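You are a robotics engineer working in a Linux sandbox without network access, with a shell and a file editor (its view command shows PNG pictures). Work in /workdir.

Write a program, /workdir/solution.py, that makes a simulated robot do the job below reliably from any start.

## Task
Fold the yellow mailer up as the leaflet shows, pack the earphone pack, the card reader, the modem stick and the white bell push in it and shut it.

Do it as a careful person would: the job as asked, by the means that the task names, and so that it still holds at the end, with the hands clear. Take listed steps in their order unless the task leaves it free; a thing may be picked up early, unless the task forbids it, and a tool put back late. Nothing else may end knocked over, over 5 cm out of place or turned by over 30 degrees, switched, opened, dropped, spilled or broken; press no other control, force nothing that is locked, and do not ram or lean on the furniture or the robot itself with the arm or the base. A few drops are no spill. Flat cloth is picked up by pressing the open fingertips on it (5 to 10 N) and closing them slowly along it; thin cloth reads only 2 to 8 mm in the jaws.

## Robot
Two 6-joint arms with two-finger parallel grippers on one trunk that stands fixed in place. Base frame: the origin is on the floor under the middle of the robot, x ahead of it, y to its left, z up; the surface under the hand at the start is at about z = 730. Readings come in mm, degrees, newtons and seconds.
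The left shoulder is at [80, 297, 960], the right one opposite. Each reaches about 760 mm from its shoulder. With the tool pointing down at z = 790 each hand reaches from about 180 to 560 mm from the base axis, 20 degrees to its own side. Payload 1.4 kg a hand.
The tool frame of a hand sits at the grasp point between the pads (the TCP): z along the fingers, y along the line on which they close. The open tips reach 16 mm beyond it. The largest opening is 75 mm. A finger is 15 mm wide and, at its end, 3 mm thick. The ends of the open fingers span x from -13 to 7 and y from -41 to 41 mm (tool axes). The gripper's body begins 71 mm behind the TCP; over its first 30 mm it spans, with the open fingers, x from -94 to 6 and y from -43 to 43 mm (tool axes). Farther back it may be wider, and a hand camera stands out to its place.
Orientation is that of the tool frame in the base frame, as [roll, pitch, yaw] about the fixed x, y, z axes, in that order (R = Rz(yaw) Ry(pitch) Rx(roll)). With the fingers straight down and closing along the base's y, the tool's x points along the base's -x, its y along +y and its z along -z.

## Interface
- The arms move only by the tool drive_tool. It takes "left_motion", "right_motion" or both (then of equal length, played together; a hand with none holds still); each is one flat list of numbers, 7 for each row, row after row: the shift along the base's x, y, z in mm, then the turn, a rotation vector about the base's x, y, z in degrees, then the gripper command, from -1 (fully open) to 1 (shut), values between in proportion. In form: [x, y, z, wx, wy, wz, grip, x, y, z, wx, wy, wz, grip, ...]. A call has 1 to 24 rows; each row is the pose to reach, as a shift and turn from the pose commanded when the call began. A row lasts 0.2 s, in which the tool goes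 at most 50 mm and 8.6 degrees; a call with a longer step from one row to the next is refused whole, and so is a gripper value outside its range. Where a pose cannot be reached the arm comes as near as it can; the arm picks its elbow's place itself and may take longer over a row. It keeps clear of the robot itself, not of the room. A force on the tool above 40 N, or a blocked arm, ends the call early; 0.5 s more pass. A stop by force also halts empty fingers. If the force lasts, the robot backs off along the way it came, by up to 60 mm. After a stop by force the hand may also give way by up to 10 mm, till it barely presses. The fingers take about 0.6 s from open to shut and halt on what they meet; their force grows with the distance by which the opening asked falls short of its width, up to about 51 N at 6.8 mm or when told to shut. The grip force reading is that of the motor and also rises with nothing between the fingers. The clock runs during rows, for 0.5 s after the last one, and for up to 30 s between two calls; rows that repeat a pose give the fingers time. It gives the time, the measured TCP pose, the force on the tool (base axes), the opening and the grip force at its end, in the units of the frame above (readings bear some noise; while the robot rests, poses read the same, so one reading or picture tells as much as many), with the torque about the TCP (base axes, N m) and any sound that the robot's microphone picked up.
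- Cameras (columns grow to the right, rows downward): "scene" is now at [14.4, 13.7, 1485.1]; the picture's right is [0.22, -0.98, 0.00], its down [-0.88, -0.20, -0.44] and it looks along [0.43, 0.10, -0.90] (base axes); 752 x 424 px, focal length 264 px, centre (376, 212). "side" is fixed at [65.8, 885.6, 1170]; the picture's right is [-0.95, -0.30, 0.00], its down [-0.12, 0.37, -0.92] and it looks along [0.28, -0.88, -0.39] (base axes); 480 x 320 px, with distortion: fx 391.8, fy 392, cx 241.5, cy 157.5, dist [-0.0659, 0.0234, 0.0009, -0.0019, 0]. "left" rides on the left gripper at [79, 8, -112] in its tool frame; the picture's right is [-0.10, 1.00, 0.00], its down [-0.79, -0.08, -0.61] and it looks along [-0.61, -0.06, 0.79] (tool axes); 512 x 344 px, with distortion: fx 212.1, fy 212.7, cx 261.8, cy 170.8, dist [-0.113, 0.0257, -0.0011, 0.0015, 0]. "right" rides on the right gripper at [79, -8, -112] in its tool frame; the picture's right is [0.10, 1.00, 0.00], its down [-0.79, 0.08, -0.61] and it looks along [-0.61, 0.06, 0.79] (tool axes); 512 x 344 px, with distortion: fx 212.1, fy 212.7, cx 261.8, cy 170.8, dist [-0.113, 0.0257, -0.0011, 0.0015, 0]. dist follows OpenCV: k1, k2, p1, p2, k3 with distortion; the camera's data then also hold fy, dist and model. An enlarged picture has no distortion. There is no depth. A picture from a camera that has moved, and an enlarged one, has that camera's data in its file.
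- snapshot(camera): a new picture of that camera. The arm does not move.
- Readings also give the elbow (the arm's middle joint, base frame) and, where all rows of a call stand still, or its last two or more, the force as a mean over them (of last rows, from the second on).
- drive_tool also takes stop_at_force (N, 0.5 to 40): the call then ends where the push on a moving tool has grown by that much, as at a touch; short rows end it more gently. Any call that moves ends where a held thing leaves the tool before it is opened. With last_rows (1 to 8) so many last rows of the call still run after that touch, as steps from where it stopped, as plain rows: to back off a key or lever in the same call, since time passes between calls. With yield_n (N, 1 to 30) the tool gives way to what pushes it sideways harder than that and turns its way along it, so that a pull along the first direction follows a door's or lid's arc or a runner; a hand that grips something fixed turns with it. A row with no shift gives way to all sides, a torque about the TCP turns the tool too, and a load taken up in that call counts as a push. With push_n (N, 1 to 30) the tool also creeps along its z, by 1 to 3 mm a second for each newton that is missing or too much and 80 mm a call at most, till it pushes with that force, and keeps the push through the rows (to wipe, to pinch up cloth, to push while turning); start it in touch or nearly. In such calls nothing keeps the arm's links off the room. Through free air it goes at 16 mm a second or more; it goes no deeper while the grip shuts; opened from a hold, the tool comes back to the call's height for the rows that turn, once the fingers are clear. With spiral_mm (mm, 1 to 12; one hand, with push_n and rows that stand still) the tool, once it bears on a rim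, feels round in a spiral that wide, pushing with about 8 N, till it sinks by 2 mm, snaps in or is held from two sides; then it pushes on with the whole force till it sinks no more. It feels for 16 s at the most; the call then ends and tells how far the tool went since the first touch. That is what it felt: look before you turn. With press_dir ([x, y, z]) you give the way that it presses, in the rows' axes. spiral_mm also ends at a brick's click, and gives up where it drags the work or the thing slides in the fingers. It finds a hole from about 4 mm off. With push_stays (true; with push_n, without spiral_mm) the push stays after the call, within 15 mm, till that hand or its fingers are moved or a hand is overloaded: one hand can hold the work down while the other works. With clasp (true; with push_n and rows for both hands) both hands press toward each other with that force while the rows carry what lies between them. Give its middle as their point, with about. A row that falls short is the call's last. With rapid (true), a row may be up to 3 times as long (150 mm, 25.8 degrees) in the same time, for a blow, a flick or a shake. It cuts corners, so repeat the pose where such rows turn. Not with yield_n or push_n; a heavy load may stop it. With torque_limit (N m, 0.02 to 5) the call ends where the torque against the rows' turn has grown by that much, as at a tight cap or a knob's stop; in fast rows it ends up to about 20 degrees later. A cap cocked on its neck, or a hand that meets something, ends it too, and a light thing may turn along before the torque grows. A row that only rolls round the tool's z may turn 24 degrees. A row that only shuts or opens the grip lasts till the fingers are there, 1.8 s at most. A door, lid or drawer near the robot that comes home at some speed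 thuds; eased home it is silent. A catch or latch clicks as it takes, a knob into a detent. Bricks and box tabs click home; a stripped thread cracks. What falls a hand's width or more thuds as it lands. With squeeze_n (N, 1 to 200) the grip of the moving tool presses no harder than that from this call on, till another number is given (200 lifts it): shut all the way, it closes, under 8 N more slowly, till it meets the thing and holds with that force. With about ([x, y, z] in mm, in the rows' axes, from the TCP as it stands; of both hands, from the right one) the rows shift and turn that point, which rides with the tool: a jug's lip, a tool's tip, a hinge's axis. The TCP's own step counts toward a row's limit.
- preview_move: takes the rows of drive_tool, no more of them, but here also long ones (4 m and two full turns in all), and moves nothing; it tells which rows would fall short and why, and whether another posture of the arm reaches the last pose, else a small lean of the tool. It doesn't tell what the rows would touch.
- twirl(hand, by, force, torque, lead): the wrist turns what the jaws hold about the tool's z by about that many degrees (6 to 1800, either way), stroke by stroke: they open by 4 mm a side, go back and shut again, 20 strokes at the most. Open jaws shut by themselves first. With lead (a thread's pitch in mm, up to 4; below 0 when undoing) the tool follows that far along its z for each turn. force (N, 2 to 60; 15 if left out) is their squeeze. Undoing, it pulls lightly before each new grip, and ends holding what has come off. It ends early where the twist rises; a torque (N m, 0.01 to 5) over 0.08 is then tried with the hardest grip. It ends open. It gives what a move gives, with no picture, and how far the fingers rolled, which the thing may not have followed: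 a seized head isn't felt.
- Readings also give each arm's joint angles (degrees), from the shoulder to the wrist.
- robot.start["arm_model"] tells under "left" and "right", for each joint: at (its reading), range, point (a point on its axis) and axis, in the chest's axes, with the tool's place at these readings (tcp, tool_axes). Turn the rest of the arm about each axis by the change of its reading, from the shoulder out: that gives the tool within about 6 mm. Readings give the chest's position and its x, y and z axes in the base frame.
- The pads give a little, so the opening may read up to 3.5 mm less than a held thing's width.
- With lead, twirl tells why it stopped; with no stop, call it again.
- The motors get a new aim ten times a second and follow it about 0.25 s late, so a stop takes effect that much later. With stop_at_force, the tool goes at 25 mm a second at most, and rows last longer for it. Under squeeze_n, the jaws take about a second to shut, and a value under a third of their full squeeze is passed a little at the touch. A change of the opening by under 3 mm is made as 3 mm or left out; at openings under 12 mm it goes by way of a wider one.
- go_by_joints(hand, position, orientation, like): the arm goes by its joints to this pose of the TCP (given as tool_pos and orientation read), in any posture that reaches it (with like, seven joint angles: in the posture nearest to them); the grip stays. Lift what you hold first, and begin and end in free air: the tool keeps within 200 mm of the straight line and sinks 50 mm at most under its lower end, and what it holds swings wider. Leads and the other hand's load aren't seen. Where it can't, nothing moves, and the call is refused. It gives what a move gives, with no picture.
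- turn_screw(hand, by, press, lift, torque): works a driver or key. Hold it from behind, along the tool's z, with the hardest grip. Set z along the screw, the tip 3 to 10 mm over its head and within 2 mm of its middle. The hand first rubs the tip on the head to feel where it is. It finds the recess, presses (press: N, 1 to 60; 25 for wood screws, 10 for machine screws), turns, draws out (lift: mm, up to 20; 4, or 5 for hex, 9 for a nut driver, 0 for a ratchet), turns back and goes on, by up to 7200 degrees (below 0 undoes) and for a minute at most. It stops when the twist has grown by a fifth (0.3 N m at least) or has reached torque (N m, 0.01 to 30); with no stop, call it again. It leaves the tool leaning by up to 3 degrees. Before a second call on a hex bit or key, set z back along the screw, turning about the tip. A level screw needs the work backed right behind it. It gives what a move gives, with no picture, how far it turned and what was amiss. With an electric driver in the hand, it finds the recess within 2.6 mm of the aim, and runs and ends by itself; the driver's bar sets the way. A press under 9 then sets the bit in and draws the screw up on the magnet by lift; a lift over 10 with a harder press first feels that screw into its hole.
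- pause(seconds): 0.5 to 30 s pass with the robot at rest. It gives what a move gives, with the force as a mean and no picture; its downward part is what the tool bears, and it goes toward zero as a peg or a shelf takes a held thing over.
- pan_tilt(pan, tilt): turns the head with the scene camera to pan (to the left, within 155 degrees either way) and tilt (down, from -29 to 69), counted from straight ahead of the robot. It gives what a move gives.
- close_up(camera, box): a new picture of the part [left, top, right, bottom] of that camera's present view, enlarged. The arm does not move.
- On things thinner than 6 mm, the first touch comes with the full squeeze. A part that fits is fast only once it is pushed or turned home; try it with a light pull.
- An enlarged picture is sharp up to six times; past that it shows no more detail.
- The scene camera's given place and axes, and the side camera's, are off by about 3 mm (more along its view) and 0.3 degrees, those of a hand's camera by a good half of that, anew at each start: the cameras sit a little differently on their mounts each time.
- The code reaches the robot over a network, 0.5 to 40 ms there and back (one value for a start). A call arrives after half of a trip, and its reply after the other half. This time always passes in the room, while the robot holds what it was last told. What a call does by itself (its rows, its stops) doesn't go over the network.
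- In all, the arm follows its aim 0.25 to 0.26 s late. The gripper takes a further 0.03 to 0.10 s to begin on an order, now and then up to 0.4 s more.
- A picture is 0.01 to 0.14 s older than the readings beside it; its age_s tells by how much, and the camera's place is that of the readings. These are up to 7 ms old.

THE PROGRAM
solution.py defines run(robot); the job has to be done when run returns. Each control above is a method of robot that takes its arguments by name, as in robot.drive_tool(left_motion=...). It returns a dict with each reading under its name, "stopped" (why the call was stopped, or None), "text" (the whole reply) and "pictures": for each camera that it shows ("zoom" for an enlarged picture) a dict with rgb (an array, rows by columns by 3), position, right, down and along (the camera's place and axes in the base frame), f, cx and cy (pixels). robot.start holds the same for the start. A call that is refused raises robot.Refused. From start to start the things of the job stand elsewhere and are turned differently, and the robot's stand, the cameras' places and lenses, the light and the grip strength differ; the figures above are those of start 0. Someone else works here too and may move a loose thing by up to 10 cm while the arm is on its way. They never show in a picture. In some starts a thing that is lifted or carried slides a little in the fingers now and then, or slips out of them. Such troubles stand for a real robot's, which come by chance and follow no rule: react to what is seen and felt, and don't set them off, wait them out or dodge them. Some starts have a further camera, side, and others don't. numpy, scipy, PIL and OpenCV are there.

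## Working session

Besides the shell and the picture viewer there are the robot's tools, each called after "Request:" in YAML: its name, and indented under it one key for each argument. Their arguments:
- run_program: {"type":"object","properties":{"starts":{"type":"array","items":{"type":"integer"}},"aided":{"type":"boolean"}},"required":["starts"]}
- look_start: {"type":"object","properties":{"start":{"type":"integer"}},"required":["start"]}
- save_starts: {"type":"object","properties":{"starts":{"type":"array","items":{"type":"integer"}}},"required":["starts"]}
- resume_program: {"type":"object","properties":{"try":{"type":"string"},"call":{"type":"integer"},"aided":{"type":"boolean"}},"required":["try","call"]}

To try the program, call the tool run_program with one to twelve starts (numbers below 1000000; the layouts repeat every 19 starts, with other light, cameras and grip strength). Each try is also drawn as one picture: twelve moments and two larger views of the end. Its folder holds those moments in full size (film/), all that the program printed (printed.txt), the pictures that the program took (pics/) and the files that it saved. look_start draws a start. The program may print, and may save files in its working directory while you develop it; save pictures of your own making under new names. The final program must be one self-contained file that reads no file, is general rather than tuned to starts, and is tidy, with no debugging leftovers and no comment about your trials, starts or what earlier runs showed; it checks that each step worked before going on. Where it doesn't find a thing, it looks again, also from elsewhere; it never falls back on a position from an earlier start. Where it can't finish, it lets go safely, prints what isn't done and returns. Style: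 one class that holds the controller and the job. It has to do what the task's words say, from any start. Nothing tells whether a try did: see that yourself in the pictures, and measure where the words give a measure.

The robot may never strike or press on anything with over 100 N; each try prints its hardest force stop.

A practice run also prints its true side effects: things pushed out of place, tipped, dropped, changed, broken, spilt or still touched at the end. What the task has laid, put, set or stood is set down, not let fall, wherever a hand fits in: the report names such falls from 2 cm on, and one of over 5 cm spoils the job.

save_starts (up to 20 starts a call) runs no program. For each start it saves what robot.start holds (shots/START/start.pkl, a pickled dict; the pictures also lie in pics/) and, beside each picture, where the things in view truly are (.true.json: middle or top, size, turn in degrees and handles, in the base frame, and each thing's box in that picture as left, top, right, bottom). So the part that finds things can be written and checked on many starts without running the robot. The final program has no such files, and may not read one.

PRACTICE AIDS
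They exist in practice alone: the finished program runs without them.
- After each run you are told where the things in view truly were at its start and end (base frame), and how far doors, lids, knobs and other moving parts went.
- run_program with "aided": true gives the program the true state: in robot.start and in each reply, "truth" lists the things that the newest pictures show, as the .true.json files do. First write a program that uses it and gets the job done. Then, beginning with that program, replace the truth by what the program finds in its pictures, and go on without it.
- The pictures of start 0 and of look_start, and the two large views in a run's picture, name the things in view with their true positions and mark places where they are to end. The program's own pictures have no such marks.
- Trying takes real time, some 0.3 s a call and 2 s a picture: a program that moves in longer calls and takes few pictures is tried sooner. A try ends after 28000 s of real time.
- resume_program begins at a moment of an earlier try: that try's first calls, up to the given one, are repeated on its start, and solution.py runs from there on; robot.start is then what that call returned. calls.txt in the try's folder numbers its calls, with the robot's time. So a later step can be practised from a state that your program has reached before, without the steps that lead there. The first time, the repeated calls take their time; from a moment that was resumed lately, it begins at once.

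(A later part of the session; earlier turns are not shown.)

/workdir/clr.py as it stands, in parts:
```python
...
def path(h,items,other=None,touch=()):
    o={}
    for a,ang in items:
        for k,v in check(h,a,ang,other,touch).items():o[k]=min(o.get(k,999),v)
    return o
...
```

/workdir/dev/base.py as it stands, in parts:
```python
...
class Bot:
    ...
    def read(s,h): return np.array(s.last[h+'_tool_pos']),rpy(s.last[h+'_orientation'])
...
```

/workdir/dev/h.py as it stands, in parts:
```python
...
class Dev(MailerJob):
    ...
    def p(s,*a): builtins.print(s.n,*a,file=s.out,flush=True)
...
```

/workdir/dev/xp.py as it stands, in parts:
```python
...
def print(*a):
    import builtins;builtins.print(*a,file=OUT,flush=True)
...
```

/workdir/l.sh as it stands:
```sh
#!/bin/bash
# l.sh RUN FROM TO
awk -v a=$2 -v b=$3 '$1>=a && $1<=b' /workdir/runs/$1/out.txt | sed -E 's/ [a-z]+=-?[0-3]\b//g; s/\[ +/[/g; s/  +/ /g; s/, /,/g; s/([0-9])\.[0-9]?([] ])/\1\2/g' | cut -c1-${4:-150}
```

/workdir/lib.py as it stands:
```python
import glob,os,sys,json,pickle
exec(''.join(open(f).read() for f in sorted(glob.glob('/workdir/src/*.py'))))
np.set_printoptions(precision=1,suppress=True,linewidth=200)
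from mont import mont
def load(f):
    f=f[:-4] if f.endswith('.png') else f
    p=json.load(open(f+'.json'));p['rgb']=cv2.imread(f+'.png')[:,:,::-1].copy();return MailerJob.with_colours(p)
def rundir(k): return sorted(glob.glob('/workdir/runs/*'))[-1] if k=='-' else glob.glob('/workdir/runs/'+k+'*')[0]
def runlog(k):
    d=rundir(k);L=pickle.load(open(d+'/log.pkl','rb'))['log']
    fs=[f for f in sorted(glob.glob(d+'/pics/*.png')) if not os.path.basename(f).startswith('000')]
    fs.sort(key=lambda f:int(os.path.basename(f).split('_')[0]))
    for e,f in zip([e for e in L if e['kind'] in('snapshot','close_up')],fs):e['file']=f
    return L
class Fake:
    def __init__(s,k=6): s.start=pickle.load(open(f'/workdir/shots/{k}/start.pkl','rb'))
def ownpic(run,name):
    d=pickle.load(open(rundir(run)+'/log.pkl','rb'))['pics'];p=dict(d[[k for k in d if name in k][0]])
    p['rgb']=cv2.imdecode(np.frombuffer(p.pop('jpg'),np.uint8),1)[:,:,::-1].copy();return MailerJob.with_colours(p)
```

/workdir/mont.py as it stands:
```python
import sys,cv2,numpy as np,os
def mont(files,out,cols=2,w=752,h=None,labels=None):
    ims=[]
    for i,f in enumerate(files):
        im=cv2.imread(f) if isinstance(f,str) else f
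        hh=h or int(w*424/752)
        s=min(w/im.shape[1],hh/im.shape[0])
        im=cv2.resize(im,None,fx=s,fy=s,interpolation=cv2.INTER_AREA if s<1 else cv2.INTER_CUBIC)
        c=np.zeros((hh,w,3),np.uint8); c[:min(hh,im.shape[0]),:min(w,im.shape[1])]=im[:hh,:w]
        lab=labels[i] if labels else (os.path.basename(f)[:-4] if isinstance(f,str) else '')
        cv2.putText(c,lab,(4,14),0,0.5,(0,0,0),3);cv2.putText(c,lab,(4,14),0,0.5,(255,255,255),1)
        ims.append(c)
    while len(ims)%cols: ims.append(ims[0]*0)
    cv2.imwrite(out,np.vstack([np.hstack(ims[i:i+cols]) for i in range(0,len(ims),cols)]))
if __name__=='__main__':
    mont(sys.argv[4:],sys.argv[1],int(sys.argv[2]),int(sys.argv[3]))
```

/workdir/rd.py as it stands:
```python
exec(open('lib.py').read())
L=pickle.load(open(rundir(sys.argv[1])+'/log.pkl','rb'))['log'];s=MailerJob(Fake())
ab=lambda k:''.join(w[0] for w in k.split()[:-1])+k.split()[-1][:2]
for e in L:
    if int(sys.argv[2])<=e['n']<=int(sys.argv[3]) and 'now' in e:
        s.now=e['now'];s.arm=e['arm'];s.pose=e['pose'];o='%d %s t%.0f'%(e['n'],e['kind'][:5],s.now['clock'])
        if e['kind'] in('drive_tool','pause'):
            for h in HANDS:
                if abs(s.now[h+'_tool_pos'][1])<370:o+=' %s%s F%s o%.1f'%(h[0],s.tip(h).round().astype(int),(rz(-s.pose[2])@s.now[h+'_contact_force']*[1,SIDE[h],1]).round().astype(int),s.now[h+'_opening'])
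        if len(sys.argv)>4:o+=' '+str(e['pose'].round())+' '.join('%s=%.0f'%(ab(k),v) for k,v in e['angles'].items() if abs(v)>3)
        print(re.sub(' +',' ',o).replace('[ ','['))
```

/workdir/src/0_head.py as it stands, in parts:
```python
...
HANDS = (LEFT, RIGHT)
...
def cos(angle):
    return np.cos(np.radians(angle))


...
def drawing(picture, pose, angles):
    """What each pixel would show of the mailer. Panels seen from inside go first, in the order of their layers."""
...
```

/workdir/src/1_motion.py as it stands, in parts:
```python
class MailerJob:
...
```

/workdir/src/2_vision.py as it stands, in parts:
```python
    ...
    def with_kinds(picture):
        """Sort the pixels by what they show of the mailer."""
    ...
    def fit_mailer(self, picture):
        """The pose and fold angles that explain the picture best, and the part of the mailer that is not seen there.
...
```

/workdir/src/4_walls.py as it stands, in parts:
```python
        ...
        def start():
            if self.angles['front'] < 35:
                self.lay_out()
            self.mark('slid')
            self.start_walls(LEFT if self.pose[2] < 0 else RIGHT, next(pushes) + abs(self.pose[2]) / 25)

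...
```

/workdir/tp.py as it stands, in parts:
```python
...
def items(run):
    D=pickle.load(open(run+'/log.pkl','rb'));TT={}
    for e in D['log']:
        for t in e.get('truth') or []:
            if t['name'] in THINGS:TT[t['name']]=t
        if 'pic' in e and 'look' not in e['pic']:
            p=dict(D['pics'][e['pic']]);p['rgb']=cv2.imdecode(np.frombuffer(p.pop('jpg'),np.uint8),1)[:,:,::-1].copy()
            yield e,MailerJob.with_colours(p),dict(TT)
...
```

```bash
cd /workdir && f(){ ./l.sh $1 $2 $3 220 | grep -v "left the tool" | sed -E 's/ [lr][bf]ea=[0-9]+//g; s/ [lr]ou=90//g; s/ M\[[^ ]*//' ; }; f 069_start35 231 275; python3 rd.py 069_start35 241 248; echo; f 069_start49 276 311; echo; f 069_start28 305 368
```

```text
231 == first t=350 ba=83 fr=91 lin=111 lto=69
232 lifted l [15 100 39] F [3 -3 -1] o9 ba=83 fr=91 lin=111 lto=69
236 down l [17 98 19] F [-3 2 15] o9 ba=83 fr=91 lin=111 lto=69 rin=6 rou=13 rto=7
237 miss 4 r [16 125 108] F [-1 4 4] o60 lin=111 lto=69 rin=6 rou=73 rto=7
238 miss 5 r [16 61 92] F [-1 3 -1] o64 lin=111 lto=69 rin=13 rou=91 rto=48
238 b54 r [16 61 92] F [-1 3 -1] o64 lin=111 lto=69 rin=13 rou=91 rto=48
240 b180 r [15 88 19] F [-4 0 8] o10 lin=111 lto=69 rin=109 rto=69
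241 squeezed r [15 94 18] F [-2 -3 13] o9 lin=111 lto=69 rin=111 rto=69
241 == second t=372 lin=111 lto=69 rin=111 rto=69
247 seat 12 r [17 93 10] F [-2 3 25] o10 lin=111 lto=69 rin=110 rto=69
248 STOP stopped in row 3 (right hand): the force on the tool passed its limit at 40 N (the re []
248 rolling the side walls: stopped in row 3 (right hand): the force on the tool passed its limit at 40 N (the readings are from after the stop); the commanded pose is now the measured one
256 look [1 -1 0] ba=75 fr=82 rin=65 rou=51 rto=46 !!rbea=93/87/88
257 look [1 -1 0] ba=75 fr=82 rin=65 rou=51 rto=46 !!rbea=93/87/88
262 carried r [-61 21 34] F [3 -2 6] o2 ba=73 fr=90 lin=66 lou=49 rin=65 rou=51 rto=46
267 look [2 -2 0] lin=66 lou=49 lto=45 rin=65 rou=51 rto=46 !!lfea=96/90 lin=71/66/88 rin=74/65
272 miss 9 l [7 46 45 ] F [-2 7 2] o53 fr=88 lin=94 lto=28 rin=65 rou=51 rto=46
273 miss 6 l [10 50 43] F [-7 7 11] o50 fr=88 lin=99 lto=26 rin=65 rou=51 rto=46
273 b125 l [10 50 43] F [-7 7 11] o50 fr=88 lin=99 lto=26 rin=65 rou=51 rto=46
274 STOP None ['row 3 (row 3: the arm would meet the other arm; short by 8 mm and 1 degrees)']
274 rolling the side walls: a pose was out of reach
241 drive t372 l[21 99 19] F[1 -2 11] o8.6 r[15 95 19] F[-2 -3 13] o8.6
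242 drive t374 l[21 99 19] F[0 -2 13] o8.6 r[20 92 18] F[0 1 2] o16.8
243 drive t375 l[21 99 19] F[1 -3 10] o8.6 r[17 92 12] F[-2 2 16] o16.8
244 drive t377 l[21 99 19] F[1 -2 11] o8.6 r[17 91 11] F[-3 2 16] o14.0
245 drive t379 l[21 99 19] F[-1 -1 12] o8.6 r[17 93 11] F[-2 3 16] o10.5
246 drive t381 l[21 99 19] F[0 -1 11] o8.6 r[17 93 11] F[-1 0 22] o10.5
247 drive t382 l[21 99 19] F[1 0 11] o8.6 r[17 93 11] F[-2 3 25] o9.8
248 drive t383 l[23 98 21] F[0 0 0] o8.6 r[19 92 14] F[0 0 0] o8.6

276 squeezed r [12 93 13] F [-2 -1 9] o9 lin=100 lto=80 rin=110 rto=70
276 == second t=420 lin=100 lto=80 rin=110 rto=70
282 seat 12 r [15 90 9] F [-6 6 28] o10 lin=99 lto=81 rin=110 rto=69
289 seat 12 l [19 99 8] F [-5 5 25] o9 lin=89 lto=92 rin=109 rto=72
296 seat 14 r [17 90 8] F [-7 7 28] o10 lin=89 lto=92 rin=110 rto=69
303 seat 14 l [17 98 6] F [-5 5 29] o9 lin=89 lto=92 rin=108 rto=72
306 HEARD click,click
310 STOP stopped in row 3 (right hand): the force on the tool passed its limit at 40 N (the re []
310 rolling the side walls: stopped in row 3 (right hand): the force on the tool passed its limit at 40 N (the readings are from after the stop); the commanded pose is now the measured one

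305 squeezed r [12 92 11] F [-1 -3 7] o8 lin=110 lto=70 rin=99 rto=81
305 == second t=454 lin=110 lto=70 rin=99 rto=81
311 seat 12 r [14 91 7] F [-4 3 24] o9 lin=110 lto=70 rin=90 rto=90
319 seat 12 l [18 97 11] F [-2 3 21] o9 lin=109 lto=71 rin=90 rto=90
326 seat 14 r [15 93 7] F [-5 5 25] o10 lin=109 lto=71 rin=90 rto=91
333 seat 14 l [18 96 10] F [-3 4 26] o10 lin=110 lto=69 rin=89 rto=92
340 seat 16 r [14 94 6] F [-5 5 29] o9 lin=110 lto=70 rin=89 rto=92
347 seat 16 l [18 96 9] F [-3 3 26] o9 lin=108 lto=72 rin=89 rto=92
354 seat 17 r [13 94 5 ] F [-4 3 29] o9 lin=107 lto=73 rin=89 rto=91
357 HEARD click,click
361 seat 17 l [19 96 8] F [-4 4 25] o9 lin=91 lto=90 rin=89 rto=91
365 home r [19 94 11] F [-4 3 5] o9 lin=91 lto=90 rin=89 rto=92
368 home l [23 96 11] F [-2 3 5] o9 lin=90 lto=90 rin=89 rto=92
```

```bash
cd /workdir && cat > /tmp/s2.py <<'E'
exec(open('/workdir/lib.py').read())
def seq(run,a,b,h):
    L=pickle.load(open(rundir(run)+'/log.pkl','rb'))['log'];o='';last=None
    for e in L:
        if a<=e['n']<=b and 'now' in e and e['truth']:
            A={t['name'][14:]:t['now'] for t in e['truth'] if 'now' in t};t=A.get(h+' wall top',0);i=A.get(h+' inner wall',0);ou=A.get(h+' outer wall',0)
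            cur=(round(e['now'][h+'_opening']),round(e['now'][h+'_tool_pos'][2]),round(e['now'][h+'_contact_force'][2]/6))
            if cur[:2]!=(last or(0,0))[:2] or abs(cur[2]-last[2])>=1 and cur[2]>2 or e['now'].get('heard'):
                o+=' %d:o%.1f F%d t%.0f s%.1f%s|'%(e['n']%100,e['now'][h+'_opening'],e['now'][h+'_contact_force'][2],t,t+i+ou-270,'*'*bool(e['now'].get('heard')))
            last=cur
            if t>79:break
    print(run[-2:],h[0],o)
for run in sorted(glob.glob('/workdir/runs/069*')):
    run=os.path.basename(run);M=pickle.load(open(rundir(run)+'/log.pkl','rb'))['marks']
    if run[-2:] in('28','49','27','21'):
      for h in HANDS:seq(run,M['second']['n'],M.get('s4',{'n':250})['n'],h)
E
python3 /tmp/s2.py
```

```text
21 l  17:o8.8 F17 t73 s0.3| 21:o8.8 F1 t74 s0.3| 22:o8.8 F17 t74 s0.2| 26:o16.9 F2 t74 s-1.0| 27:o16.9 F17 t86 s0.8*|
21 r  17:o8.3 F15 t70 s0.1| 18:o16.9 F2 t74 s-8.8| 19:o16.4 F15 t70 s-1.5| 20:o12.7 F14 t69 s-1.2| 21:o8.8 F0 t70 s0.1| 22:o10.1 F10 t69 s-0.9| 23:o10.1 F19 t69 s-0.9| 24:o8.8 F13 t71 s0.1| 25:o8.6 F2 t71 s0.0| 27:o8.6 F0 t71 s0.0*| 33:o16.6 F1 t69 s-1.4| 34:o16.9 F19 t70 s-1.2| 35:o14.8 F16 t69 s-0.9| 36:o9.9 F13 t83 s0.4*|
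27 l  21:o8.3 F15 t69 s0.1| 25:o8.4 F13 t70 s0.1*| 28:o8.4 F15 t70 s0.1| 29:o16.4 F0 t67 s-7.6| 30:o16.6 F14 t72 s-7.3| 31:o14.4 F16 t70 s-5.7| 32:o12.1 F17 t69 s-3.3| 33:o11.6 F21 t69 s-2.6| 34:o8.9 F22 t72 s0.4| 35:o8.6 F2 t72 s0.5| 43:o16.6 F2 t72 s-1.1| 44:o16.7 F17 t81 s-0.3*|
27 r  21:o8.6 F10 t70 s0.0| 22:o16.7 F2 t69 s-1.5| 23:o16.9 F15 t70 s-1.6| 24:o13.4 F13 t69 s-0.9| 25:o9.5 F13 t80 s0.0*|
28 l  5:o8.7 F10 t70 s0.0| 13:o16.7 F0 t68 s-7.5| 14:o16.8 F16 t72 s-7.3| 15:o12.1 F0 t69 s-1.4| 16:o12.1 F15 t70 s-1.5| 17:o10.4 F16 t69 s-0.9| 18:o10.2 F22 t69 s-0.9| 19:o8.8 F20 t71 s0.5| 20:o8.7 F5 t71 s0.4| 28:o16.7 F0 t68 s-4.2| 29:o16.8 F20 t70 s-4.6| 30:o15.1 F20 t69 s-3.8| 31:o11.7 F20 t69 s-2.8| 32:o11.7 F23 t69 s-2.7| 33:o10.0 F25 t69 s-1.1| 34:o8.7 F5 t70 s0.3| 42:o16.7 F1 t68 s-5.1| 43:o16.8 F21 t71 s-4.6| 44:o12.9 F23 t69 s-3.9| 45:o10.4 F23 t69 s-1.3| 46:o10.2 F27 t69 s-1.2| 47:o8.8 F26 t72 s0.5| 48:o8.7 F6 t73 s0.2| 56:o16.7 F1 t72 s-1.1| 57:o16.7 F21 t89 s0.6*|
28 r  5:o8.5 F6 t81 s0.1|
49 l  76:o9.0 F20 t80 s0.1|
49 r  76:o8.6 F9 t70 s0.1| 77:o16.8 F2 t70 s-2.8| 78:o16.8 F19 t70 s-2.8| 79:o14.0 F21 t69 s-2.2| 80:o10.9 F19 t69 s-1.7| 81:o10.5 F25 t69 s-1.5| 82:o9.8 F27 t69 s-0.8| 83:o8.6 F10 t71 s0.2| 91:o16.8 F1 t69 s-1.4| 92:o16.8 F21 t70 s-1.5| 93:o14.4 F23 t69 s-1.0| 94:o12.1 F23 t69 s-0.8| 95:o12.1 F26 t69 s-0.9| 96:o9.8 F27 t69 s-0.7| 97:o8.6 F12 t72 s0.2| 0:o8.6 F9 t72 s0.2| 5:o16.8 F1 t72 s-1.1| 6:o16.8 F23 t89 s0.3*|
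```

```bash
cd /workdir && cat > /tmp/s3.py <<'E'
exec(open('/workdir/lib.py').read())
def seq(run,h):
    L=pickle.load(open(rundir(run)+'/log.pkl','rb'))['log'];o='';last=(0,0)
    for e in L:
        if 'now' in e and e['truth']:
            A={t['name'][14:]:t['now'] for t in e['truth'] if 'now' in t};t=A.get(h+' wall top',0);i=A.get(h+' inner wall',0);ou=A.get(h+' outer wall',0)
            if t+i+ou<255 or e['now'][h+'_opening']>22:continue
            cur=(e['now'][h+'_opening'],e['now'][h+'_contact_force'][2])
            y=98.2+63.3*cos(ou)+6.8*cos(ou+t)+63*cos(ou+t+i)
            if abs(cur[0]-last[0])>.8 or abs(cur[1]-last[1])>7 or t>79:
                o+=' %d:o%.1f F%d t%.0f y%.1f|'%(e['n']%100,*cur,t,y);last=cur
            if t>79:break
    if o:print(run[:3],run[-2:],h[0],o)
for run in sys.argv[1:]:
    for h in HANDS:seq(run,h)
E
python3 /tmp/s3.py 060_start4 061_start4 069_start28 069_start49 069_start22
```

```text
060 t4 l  42:o19.1 F5 t77 y80.9| 44:o8.8 F0 t70 y91.9|
061 t4 l  42:o19.1 F3 t75 y81.9| 44:o8.7 F0 t70 y91.9| 61:o8.7 F14 t69 y91.8| 69:o8.5 F0 t69 y91.8| 70:o8.5 F10 t69 y91.8| 74:o17.7 F1 t67 y83.2| 75:o17.7 F12 t74 y83.3| 76:o8.5 F12 t72 y91.9| 78:o18.8 F0 t67 y86.1| 79:o18.8 F20 t71 y86.3| 80:o8.5 F20 t71 y91.9| 82:o18.6 F0 t68 y86.5| 83:o18.8 F24 t72 y85.7| 84:o8.5 F24 t68 y91.9| 86:o18.6 F0 t67 y86.1| 87:o18.8 F27 t71 y85.9| 88:o8.5 F27 t70 y92.0| 90:o8.4 F-6 t70 y91.9|
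061 t4 r  67:o21.4 F12 t83 y75.0|
069 28 l  84:o19.7 F6 t76 y79.7| 85:o9.4 F3 t70 y91.9| 95:o8.7 F-5 t69 y92.0| 98:o8.7 F3 t69 y91.9| 99:o8.7 F12 t69 y91.8| 3:o8.7 F0 t70 y91.9| 5:o8.7 F10 t70 y91.8| 13:o16.7 F0 t68 y84.3| 14:o16.8 F16 t72 y84.4| 15:o12.1 F0 t69 y90.4| 16:o12.1 F15 t70 y90.3| 17:o10.4 F16 t69 y90.4| 19:o8.8 F20 t71 y91.9| 20:o8.7 F5 t71 y91.9| 28:o16.7 F0 t68 y87.5| 29:o16.8 F20 t70 y87.1| 30:o15.1 F20 t69 y87.1| 31:o11.7 F20 t69 y88.4| 33:o10.0 F25 t69 y90.2| 34:o8.7 F5 t70 y91.9| 42:o16.7 F1 t68 y86.6| 43:o16.8 F21 t71 y87.0| 44:o12.9 F23 t69 y87.1| 45:o10.4 F23 t69 y90.0| 47:o8.8 F26 t72 y91.9| 48:o8.7 F6 t73 y91.9| 56:o16.7 F1 t72 y90.7| 57:o16.7 F21 t89 y91.6|
069 28 r  2:o21.8 F12 t83 y75.0|
069 49 l  55:o17.9 F0 t74 y82.9| 57:o10.9 F10 t70 y89.7| 59:o9.0 F10 t70 y91.9| 63:o9.0 F-3 t72 y92.0| 71:o9.0 F19 t72 y91.8| 74:o9.0 F4 t79 y91.9|
069 49 r  74:o19.9 F1 t76 y79.5| 75:o10.1 F5 t69 y90.5| 76:o8.6 F9 t70 y91.9| 77:o16.8 F2 t70 y89.0| 78:o16.8 F19 t70 y88.9| 79:o14.0 F21 t69 y89.0| 80:o10.9 F19 t69 y89.5| 82:o9.8 F27 t69 y90.5| 83:o8.6 F10 t71 y92.0| 91:o16.8 F1 t69 y90.4| 92:o16.8 F21 t70 y90.3| 93:o14.4 F23 t69 y90.3| 94:o12.1 F23 t69 y90.4| 96:o9.8 F27 t69 y90.6| 97:o8.6 F12 t72 y91.9| 5:o16.8 F1 t72 y90.7| 6:o16.8 F23 t89 y91.7|
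069 22 l  58:o17.8 F0 t75 y82.5| 59:o17.8 F7 t75 y82.5| 60:o8.9 F7 t71 y91.9| 66:o8.6 F-2 t71 y91.9| 74:o8.9 F18 t71 y91.9| 87:o16.7 F-2 t73 y90.6| 88:o16.7 F16 t82 y90.6|
069 22 r  78:o10.5 F11 t69 y89.2| 79:o8.4 F16 t69 y91.9| 80:o16.7 F3 t77 y90.7| 81:o16.7 F15 t88 y90.6|
```

```bash
cd /workdir && cat > f.sh <<'E'
#!/bin/bash
./l.sh $1 $2 $3 260 | grep -v "left the tool" | sed -E 's/ [lr][bf]ea=[0-9/]+//g; s/ [lr]ou=90//g; s/ !!([lr][bf]ea=[0-9/]+)?/ !!/; s/,73[0-9]\]/]/' | sed -E "${4:-s/x/x/}" | cut -c1-140
E
chmod +x f.sh; Q='s/ [lr](in|to)=[0-9]+//g; s/ (fr|ba)=(89|90|91)//g'; ./f.sh 069_start22 405 516 "$Q"; python3 rd.py 069_start22 481 486 1 | sed -E 's/ [lr](in|to|ou|[bf]ea)=[0-9]+//g' | cut -c1-150;  echo; ./f.sh 069_start28 531 580 "$Q"; echo; ./f.sh 069_start37 434 510 "$Q"
```

```text
405 packed e 0.59(402,-40,90)e(-1,0,0) [-26 15 -72 -12]
405 == s5 t=579 M[408,1],0,t0
421 creased 183 r42 [0 2] l [54 45 117] F [-5 4 3] o0 M[408,2],0,t0 lwi=167 li=-4
429 look [-2 0 0] M[409,3],0,t0 lwi=99 
446 creased 176 r44 [-0 3] r [50 43 112] F [-5 -1 -1] o0 M[410,2],0,t0 li=-8 rwi=150
454 look [-2 1 1] M[409,1],0,t0 lwi=99 rwi=81 !!rwi=86/81
473 creased 178 r43 [-1 3] r [51 45 112] F [-5 0 -1] o0 M[411,1],1,t0 li=-10 rwi=146
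481 look [-2 0 0] M[411,1],1,t0 lwi=99 rwi=87 !!lwi=94/99
481 == wings t=698 M[411,1],1,t0 lwi=99 rwi=87
486 STOP None ['row 10 (row 10: joint 5 at its end (1 is at the shoulder); short by 36 mm and 15 degrees)']
486 folding the tuck flap: a pose was out of reach
494 look [-2 0 0] M[378,-39],4,t0 lwi=98 rwi=87 
495 look [-1 0 0] M[378,-39],4,t0 lwi=98 rwi=87 
504 bent l [28 26 187 ] F [-1 0 10] o2 M[378,-39],4,t0 fl=84 lwi=98 rwi=87
505 over 9 l [28 25 187] F [1 1 9] o2 M[378,-39],4,t0 fl=85 lwi=98 rwi=87
506 over 8 l [28 26 175] F [-1 1 6] o14 M[378,-39],4,t0 fl=109 lwi=98
507 over 7 l [30 27 172] F [-2 -1 3] o21 M[378,-39],4,t0 fl=116 lwi=98
515 look [-2 0 0] M[378,-37],4,t0 lwi=98 rwi=87 
515 == flap t=759 M[378,-37],4,t0 lwi=98 rwi=87
481 close t698 [408. 2. 1.]fr=90 ba=90 li=-25 fl=-14 lwi=95 rwi=96
482 drive t702 r[-61 80 79] F[1 1 2] o35.9 [409. 2. 1.]fr=90 ba=90 li=-34 fl=-5 lwi=94 rwi=88
483 drive t703 r[-61 45 38] F[-4 3 2] o35.9 [409. 2. 1.]fr=90 ba=90 li=-34 fl=-5 lwi=94 rwi=88
484 drive t705 r[-61 44 38] F[-2 1 2] o2.4 [409. 2. 1.]fr=90 ba=90 li=-34 fl=-5 lwi=94 rwi=88
485 drive t706 r[-63 45 35] F[0 2 16] o2.4 [409. 2. 1.]fr=90 ba=90 li=-34 fl=-5 lwi=94 rwi=88
486 drive t708 l[171 143 251] F[4 2 1] o36.2 r[-63 45 35] F[0 3 16] o2.4 [409. 2. 1.]fr=90 ba=90 li=-34 fl=-5 lwi=94 rwi=88

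531 look [-2 0 0] M[415,-6],0,t0 lwi=95 rwi=97 
531 == wings t=757 M[415,-6],0,t0 lwi=95 rwi=97
538 folding the tuck flap: the fingers closed beside the card
544 look [-2 2 0] M[417,-7],0,t0 lwi=95 rwi=97 
549 STOP None ['row 10 (row 10: joint 5 at its end (1 is at the shoulder); short by 39 mm and 16 degrees)']
549 folding the tuck flap: a pose was out of reach
557 look [-2 1 0] M[380,-44],6,t0 lwi=95 rwi=97 
558 look [-2 1 0] M[380,-44],6,t0 lwi=95 rwi=97 
567 bent l [19 26 186] F [0 1 10] o2 M[380,-44],5,t0 fl=78 lwi=95 li=5 rwi=97
568 over 9 l [18 26 186] F [-1 0 10] o2 M[380,-44],5,t0 fl=79 lwi=95 li=6 rwi=97
569 over 8 l [20 26 176] F [-1 1 7] o13 M[380,-44],5,t0 fl=102 lwi=95 li=5
570 over 7 l [24 27 174] F [-3 1 3] o18 M[380,-44],5,t0 fl=108 lwi=95 li=4
571 over 7 l [23 25 159] F [-1 0 2] o27 M[380,-44],5,t0 fl=127 lwi=95
579 look [-2 1 0] M[379,-43],5,t0 fl=76 lwi=95 rwi=96 
579 == flap t=842 M[379,-43],5,t0 fl=76 lwi=95 rwi=96

434 packed e 0.61(402,-34,90)e(1,-2,1) [-23 17 -74 -13]
434 == s5 t=613 M[408,10],0,t0
450 creased 184 r43 [0 2] l [55 45 117] F [-3 2 1] o0 M[407,11],0,t0 lwi=166 li=-4
458 look [-3 -1 0] M[408,11],0,t0 lwi=98 
474 creased 181 r42 [0 2 ] r [53 46 115] F [-3 2 1] o0 M[406,11],1,t0 li=-4 rwi=163
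482 look [-2 0 0] M[406,11],1,t0 lwi=98 rwi=82 
501 creased 177 r43 [-1 4] r [50 45 113] F [-3 -2 -3] o0 M[407,11],1,t0 li=-9 rwi=145
509 look [-2 -1 0] M[407,11],1,t0 lwi=98 rwi=96 
509 == wings t=732 M[407,11],1,t0 lwi=98 rwi=96
```

```bash
cd /workdir && cat > lk.py <<'E'
exec(open('/workdir/lib.py').read())
ab=lambda k:''.join(w[0] for w in k.split()[:-1])+k.split()[-1][:2]
def looks(run):
    D=pickle.load(open(rundir(run)+'/log.pkl','rb'));return [e for e in D['log'] if 'look' in e.get('pic','')]
def refit(run,e,prior=None):
    s=MailerJob(Fake());p=s.with_kinds(ownpic(run,e['pic']));s.pose=e['pose'].copy();s.angles=dict(e['angles'])|(prior or {})
    return p,*s.fit_mailer(p)
if __name__=='__main__':
    rows=[]
    for a in sys.argv[1:]:
        run,n,*pr=a.split(':');e=[e for e in looks(run) if e['n']==int(n)][0];p,pose,A,c=refit(run,e,eval('dict(%s)'%pr[0]) if pr else None)
        print(a,pose,'%.2f'%c,' '.join('%s=%.0f'%(ab(k),v) for k,v in A.items() if abs(v-90)>3 and v))
        lab=drawing(p,pose,A);im=p['rgb'].copy();im[lab==3]=(255,0,255)
        rows.append(np.hstack([im[:,130:-130],np.uint8([[0,0,0],[150,150,150],[255,0,0],[0,255,0],[0,0,255]])[p['kinds']][:,130:-130]]))
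    cv2.imwrite('v/a.png',np.vstack(rows)[:,:,::-1])
E
python3 - <<'E'
import sys;sys.path.insert(0,'/workdir')
from lk import *
for d in sorted(glob.glob('runs/069*')):
    L=pickle.load(open(d+'/log.pkl','rb'))['log'];o='';last=None
    for e in L:
        if 'angles' in e:
            c=(round(e['angles']['lid']),round(e['angles']['flap']))
            if c!=last:o+=' %d:%d,%d'%(e['n'],*c)
            last=c
    if '-' in o:print(d[-2:],o)
E
python3 lk.py 069_start28:531
```

```text
21  1:0,0 93:1,0 146:0,0 180:3,0 253:0,0 313:0,-1 383:0,-7 407:0,-9 414:0,68 431:2,66 433:90,90
22  1:0,0 155:1,0 174:0,0 208:-5,0 307:0,-2 342:0,0 430:-2,0 455:-25,-14 482:-34,-5 495:0,-2 503:0,68 516:0,66 518:90,90
27  1:0,0 251:1,0 285:2,0 361:0,-2 391:0,0 482:-3,1 506:-4,6 513:-4,68 526:-1,70 528:90,90
28  1:0,0 181:-9,0 234:-3,0 268:3,0 376:0,0 432:0,-1 508:-10,-27 532:-24,-20 545:-26,-12 558:3,-12 566:3,68 580:-1,74 582:90,90
29  1:0,0 175:1,0 193:-1,0 227:1,0 261:4,0 327:0,0 449:-1,-5 473:0,-5 480:0,68 493:1,66 495:90,90
35  1:0,0 118:2,0 137:1,0 171:4,0 205:3,0 257:-1,0 258:2,0 268:0,0 298:-3,0
36  1:0,0 168:1,0 202:2,0 236:1,0 301:0,-1 313:0,-2 334:0,0 355:-1,0 377:0,-2 431:0,-8 462:0,68 480:2,67 482:90,90
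37  1:0,0 179:2,0 197:1,0 231:3,0 266:4,0 331:-3,6 344:-3,8 362:-2,6 382:0,-1 430:0,-2 459:0,-8 483:0,-7 510:-1,-4 517:-1,68 532:1,67 534:90,90
39  1:0,0 138:1,0 156:0,0 190:1,0 224:2,0 290:0,0 302:0,-1 322:-1,1 369:0,0 418:-1,-4 449:-1,68 465:1,67 467:90,90
49  1:0,0 151:2,0 170:1,0 204:3,0 239:4,0 319:-2,2 331:-1,2 442:-1,-5 473:-1,68 486:0,67 488:90,90
069_start28:531 [413.   -5.5   0. ] 0.12 li=-24 fl=-20 rwi=94
```

View /workdir/v/a.png

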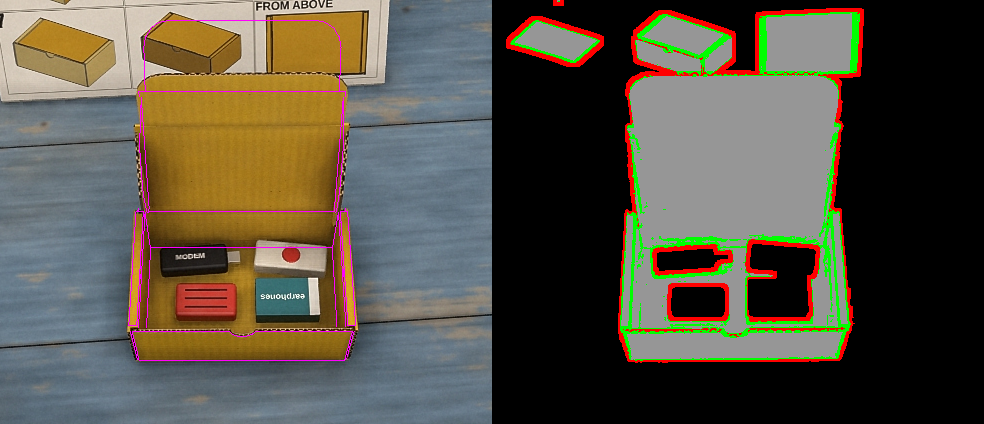

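```bash
cd /workdir && python3 - <<'E'
from lib import *
for run,n in(('069_start22',486),('069_start35',274),('068_start26',127)):
    L=pickle.load(open(rundir(run)+'/log.pkl','rb'))['log']
    for e in L:
        if e['n']==n and 'now' in e:print({k:v for k,v in e['now'].items() if not any(w in k for w in('tool_pos','orientation','force','moment','opening','joint','elbow','chest','head','clock'))})
print([k for k in range(19) if Fake(k).start['pictures']['scene'].get('dist') is not None])
E
python3 rd.py 069_start22 486 492; python3 rd.py 069_start35 273 279; ./f.sh 069_start27 118 152 's/ M\[[^ ]*//' | cut -c1-90;  ./f.sh 069_start29 101 132 's/ M\[[^ ]*//' | cut -c1-90
```

```text
{'stopped': None, 'left hand out of reach, approached as far as the arm can': 'row 10 (row 10: joint 5 at its end (1 is at the shoulder); short by 36.0 mm and 15.0 degrees)'}
{'stopped': None, 'right hand out of reach, approached as far as the arm can': 'row 3 (row 3: the arm would meet the other arm; short by 8.0 mm and 1.0 degrees)', 'the right forearm leant on something, up to 6 N': '', 'stops so far': '1, the hardest at 40 N'}
{'stopped': None, 'left hand out of reach, approached as far as the arm can': "row 12 (row 12: the arm can't take that pose from this posture; short by 1.0 mm and 0.0 degrees)"}
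[]
486 drive t708 l[171 143 251] F[4 2 1] o36.2 r[-63 45 35] F[0 3 16] o2.4
487 drive t710 l[172 188 263] F[-6 -3 -1] o42.4 r[-62 45 35] F[0 3 17] o2.4
488 drive t711 l[171 211 322] F[5 3 2] o42.4 r[-62 45 35] F[-1 4 18] o2.4
489 drive t712 l[171 211 319] F[-1 0 0] o42.4 r[-98 98 34] F[4 -3 -4] o24.3
490 drive t714 l[171 211 319] F[-1 -1 -1] o42.4 r[-99 120 112] F[2 -2 -4] o24.3
491 drive t716
492 go_by t717
273 drive t426 l[11 75 43] F[-7 7 11] o49.5 r[-60 44 34] F[-1 0 17] o2.3
274 drive t427 l[11 75 42] F[-6 6 10] o49.1 r[-59 44 35] F[-1 -1 3] o2.3
275 drive t429 l[7 80 62] F[2 -1 -2] o55.4 r[-59 44 35] F[0 0 3] o2.3
276 drive t430 l[4 85 139] F[-1 2 -4] o55.4 r[-60 44 35] F[-1 1 2] o2.3
277 drive t431 l[4 85 139] F[0 2 -3] o55.4 r[-64 64 72] F[2 -4 -5] o24.2
278 drive t432 l[4 85 139] F[0 1 -2] o55.4 r[-65 74 157] F[-2 -1 -5] o24.2
279 drive t435
118 look [0 0 1] !!lfea=-6/0
118 == slid t=133 
121 hold r [109 26 3] F [3 2 20] o0 
124 table l [-136 79 -1 ] F [1 1 6] o66 
126 down 8 l [-123 79 -1] F [-2 0 6] o66 
127 pushed 13 l [-120 81 1] F [-10 0 -3] o67 
128 lift l [-111 83 50] F [-3 2 0] o65 ba=13 fr=6
129 lift l [-53 73 126] F [4 1 0] o64
130 off l [-138 80 37] F [3 0 -3] o64
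131 hook l [-120 72 7 ] F [-6 0 -2] o45
132 shelf l [-74 67 77] F [0 2 -2] o20
133 starting the walls: the fingers closed beside the card
140 look [1 -1 0] !!lfea=-6/-0
140 == slid t=174
143 hold r [108 27 4] F [1 3 19] o0
146 table l [-134 79 -0] F [4 -1 6] o65 
148 down 8 l [-123 79 -0] F [0 1 6] o65 
149 pushed 15 l [-120 81 2] F [-7 1 -3] o66
150 lift l [-109 84 52] F [-2 1 -1] o66 ba=16 fr=4
151 lift l [-76 78 108] F [2 1 -3] o65 ba=34 fr=12
152 off l [-138 80 38] F [2 0 -2] o65 ba=11
101 == s1 t=100 
101 == slid t=100 
104 hold l [106 28 3] F [-3 4 20] o0 
106 table r [-134 82 -0] F [1 -1 7] o64 
108 down 8 r [-122 83 -0] F [-2 -1 8] o65 
109 pushed 12 r [-120 83 0] F [-7 -2 0] o65 
110 lift r [-115 84 43] F [-3 0 0] o65 ba=12 fr=4
111 lift r [-67 74 112] F [3 -2 -2] o64
112 off r [-136 80 37 ] F [5 -2 -1] o64
113 hook r [-121 69 7] F [-2 -1 -4] o45
114 shelf r [-78 64 74] F [0 0 4] o20
115 starting the walls: the fingers closed beside the card
121 look [0 2 0] 
121 == slid t=138 
124 hold l [109 25 3] F [0 1 19] o0
126 table r [-134 82 -0] F [2 0 8] o65 
128 down 8 r [-122 79 -0] F [-2 -2 8] o65 
129 pushed 13 r [-119 80 0] F [-6 -1 -1] o66
130 lift r [-113 80 45] F [0 -3 -1] o66 ba=13 fr=4
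131 lift r [-75 78 106] F [3 -2 -4] o65 ba=36 fr=6
132 off r [-136 81 36] F [-1 2 0] o65 ba=11
```

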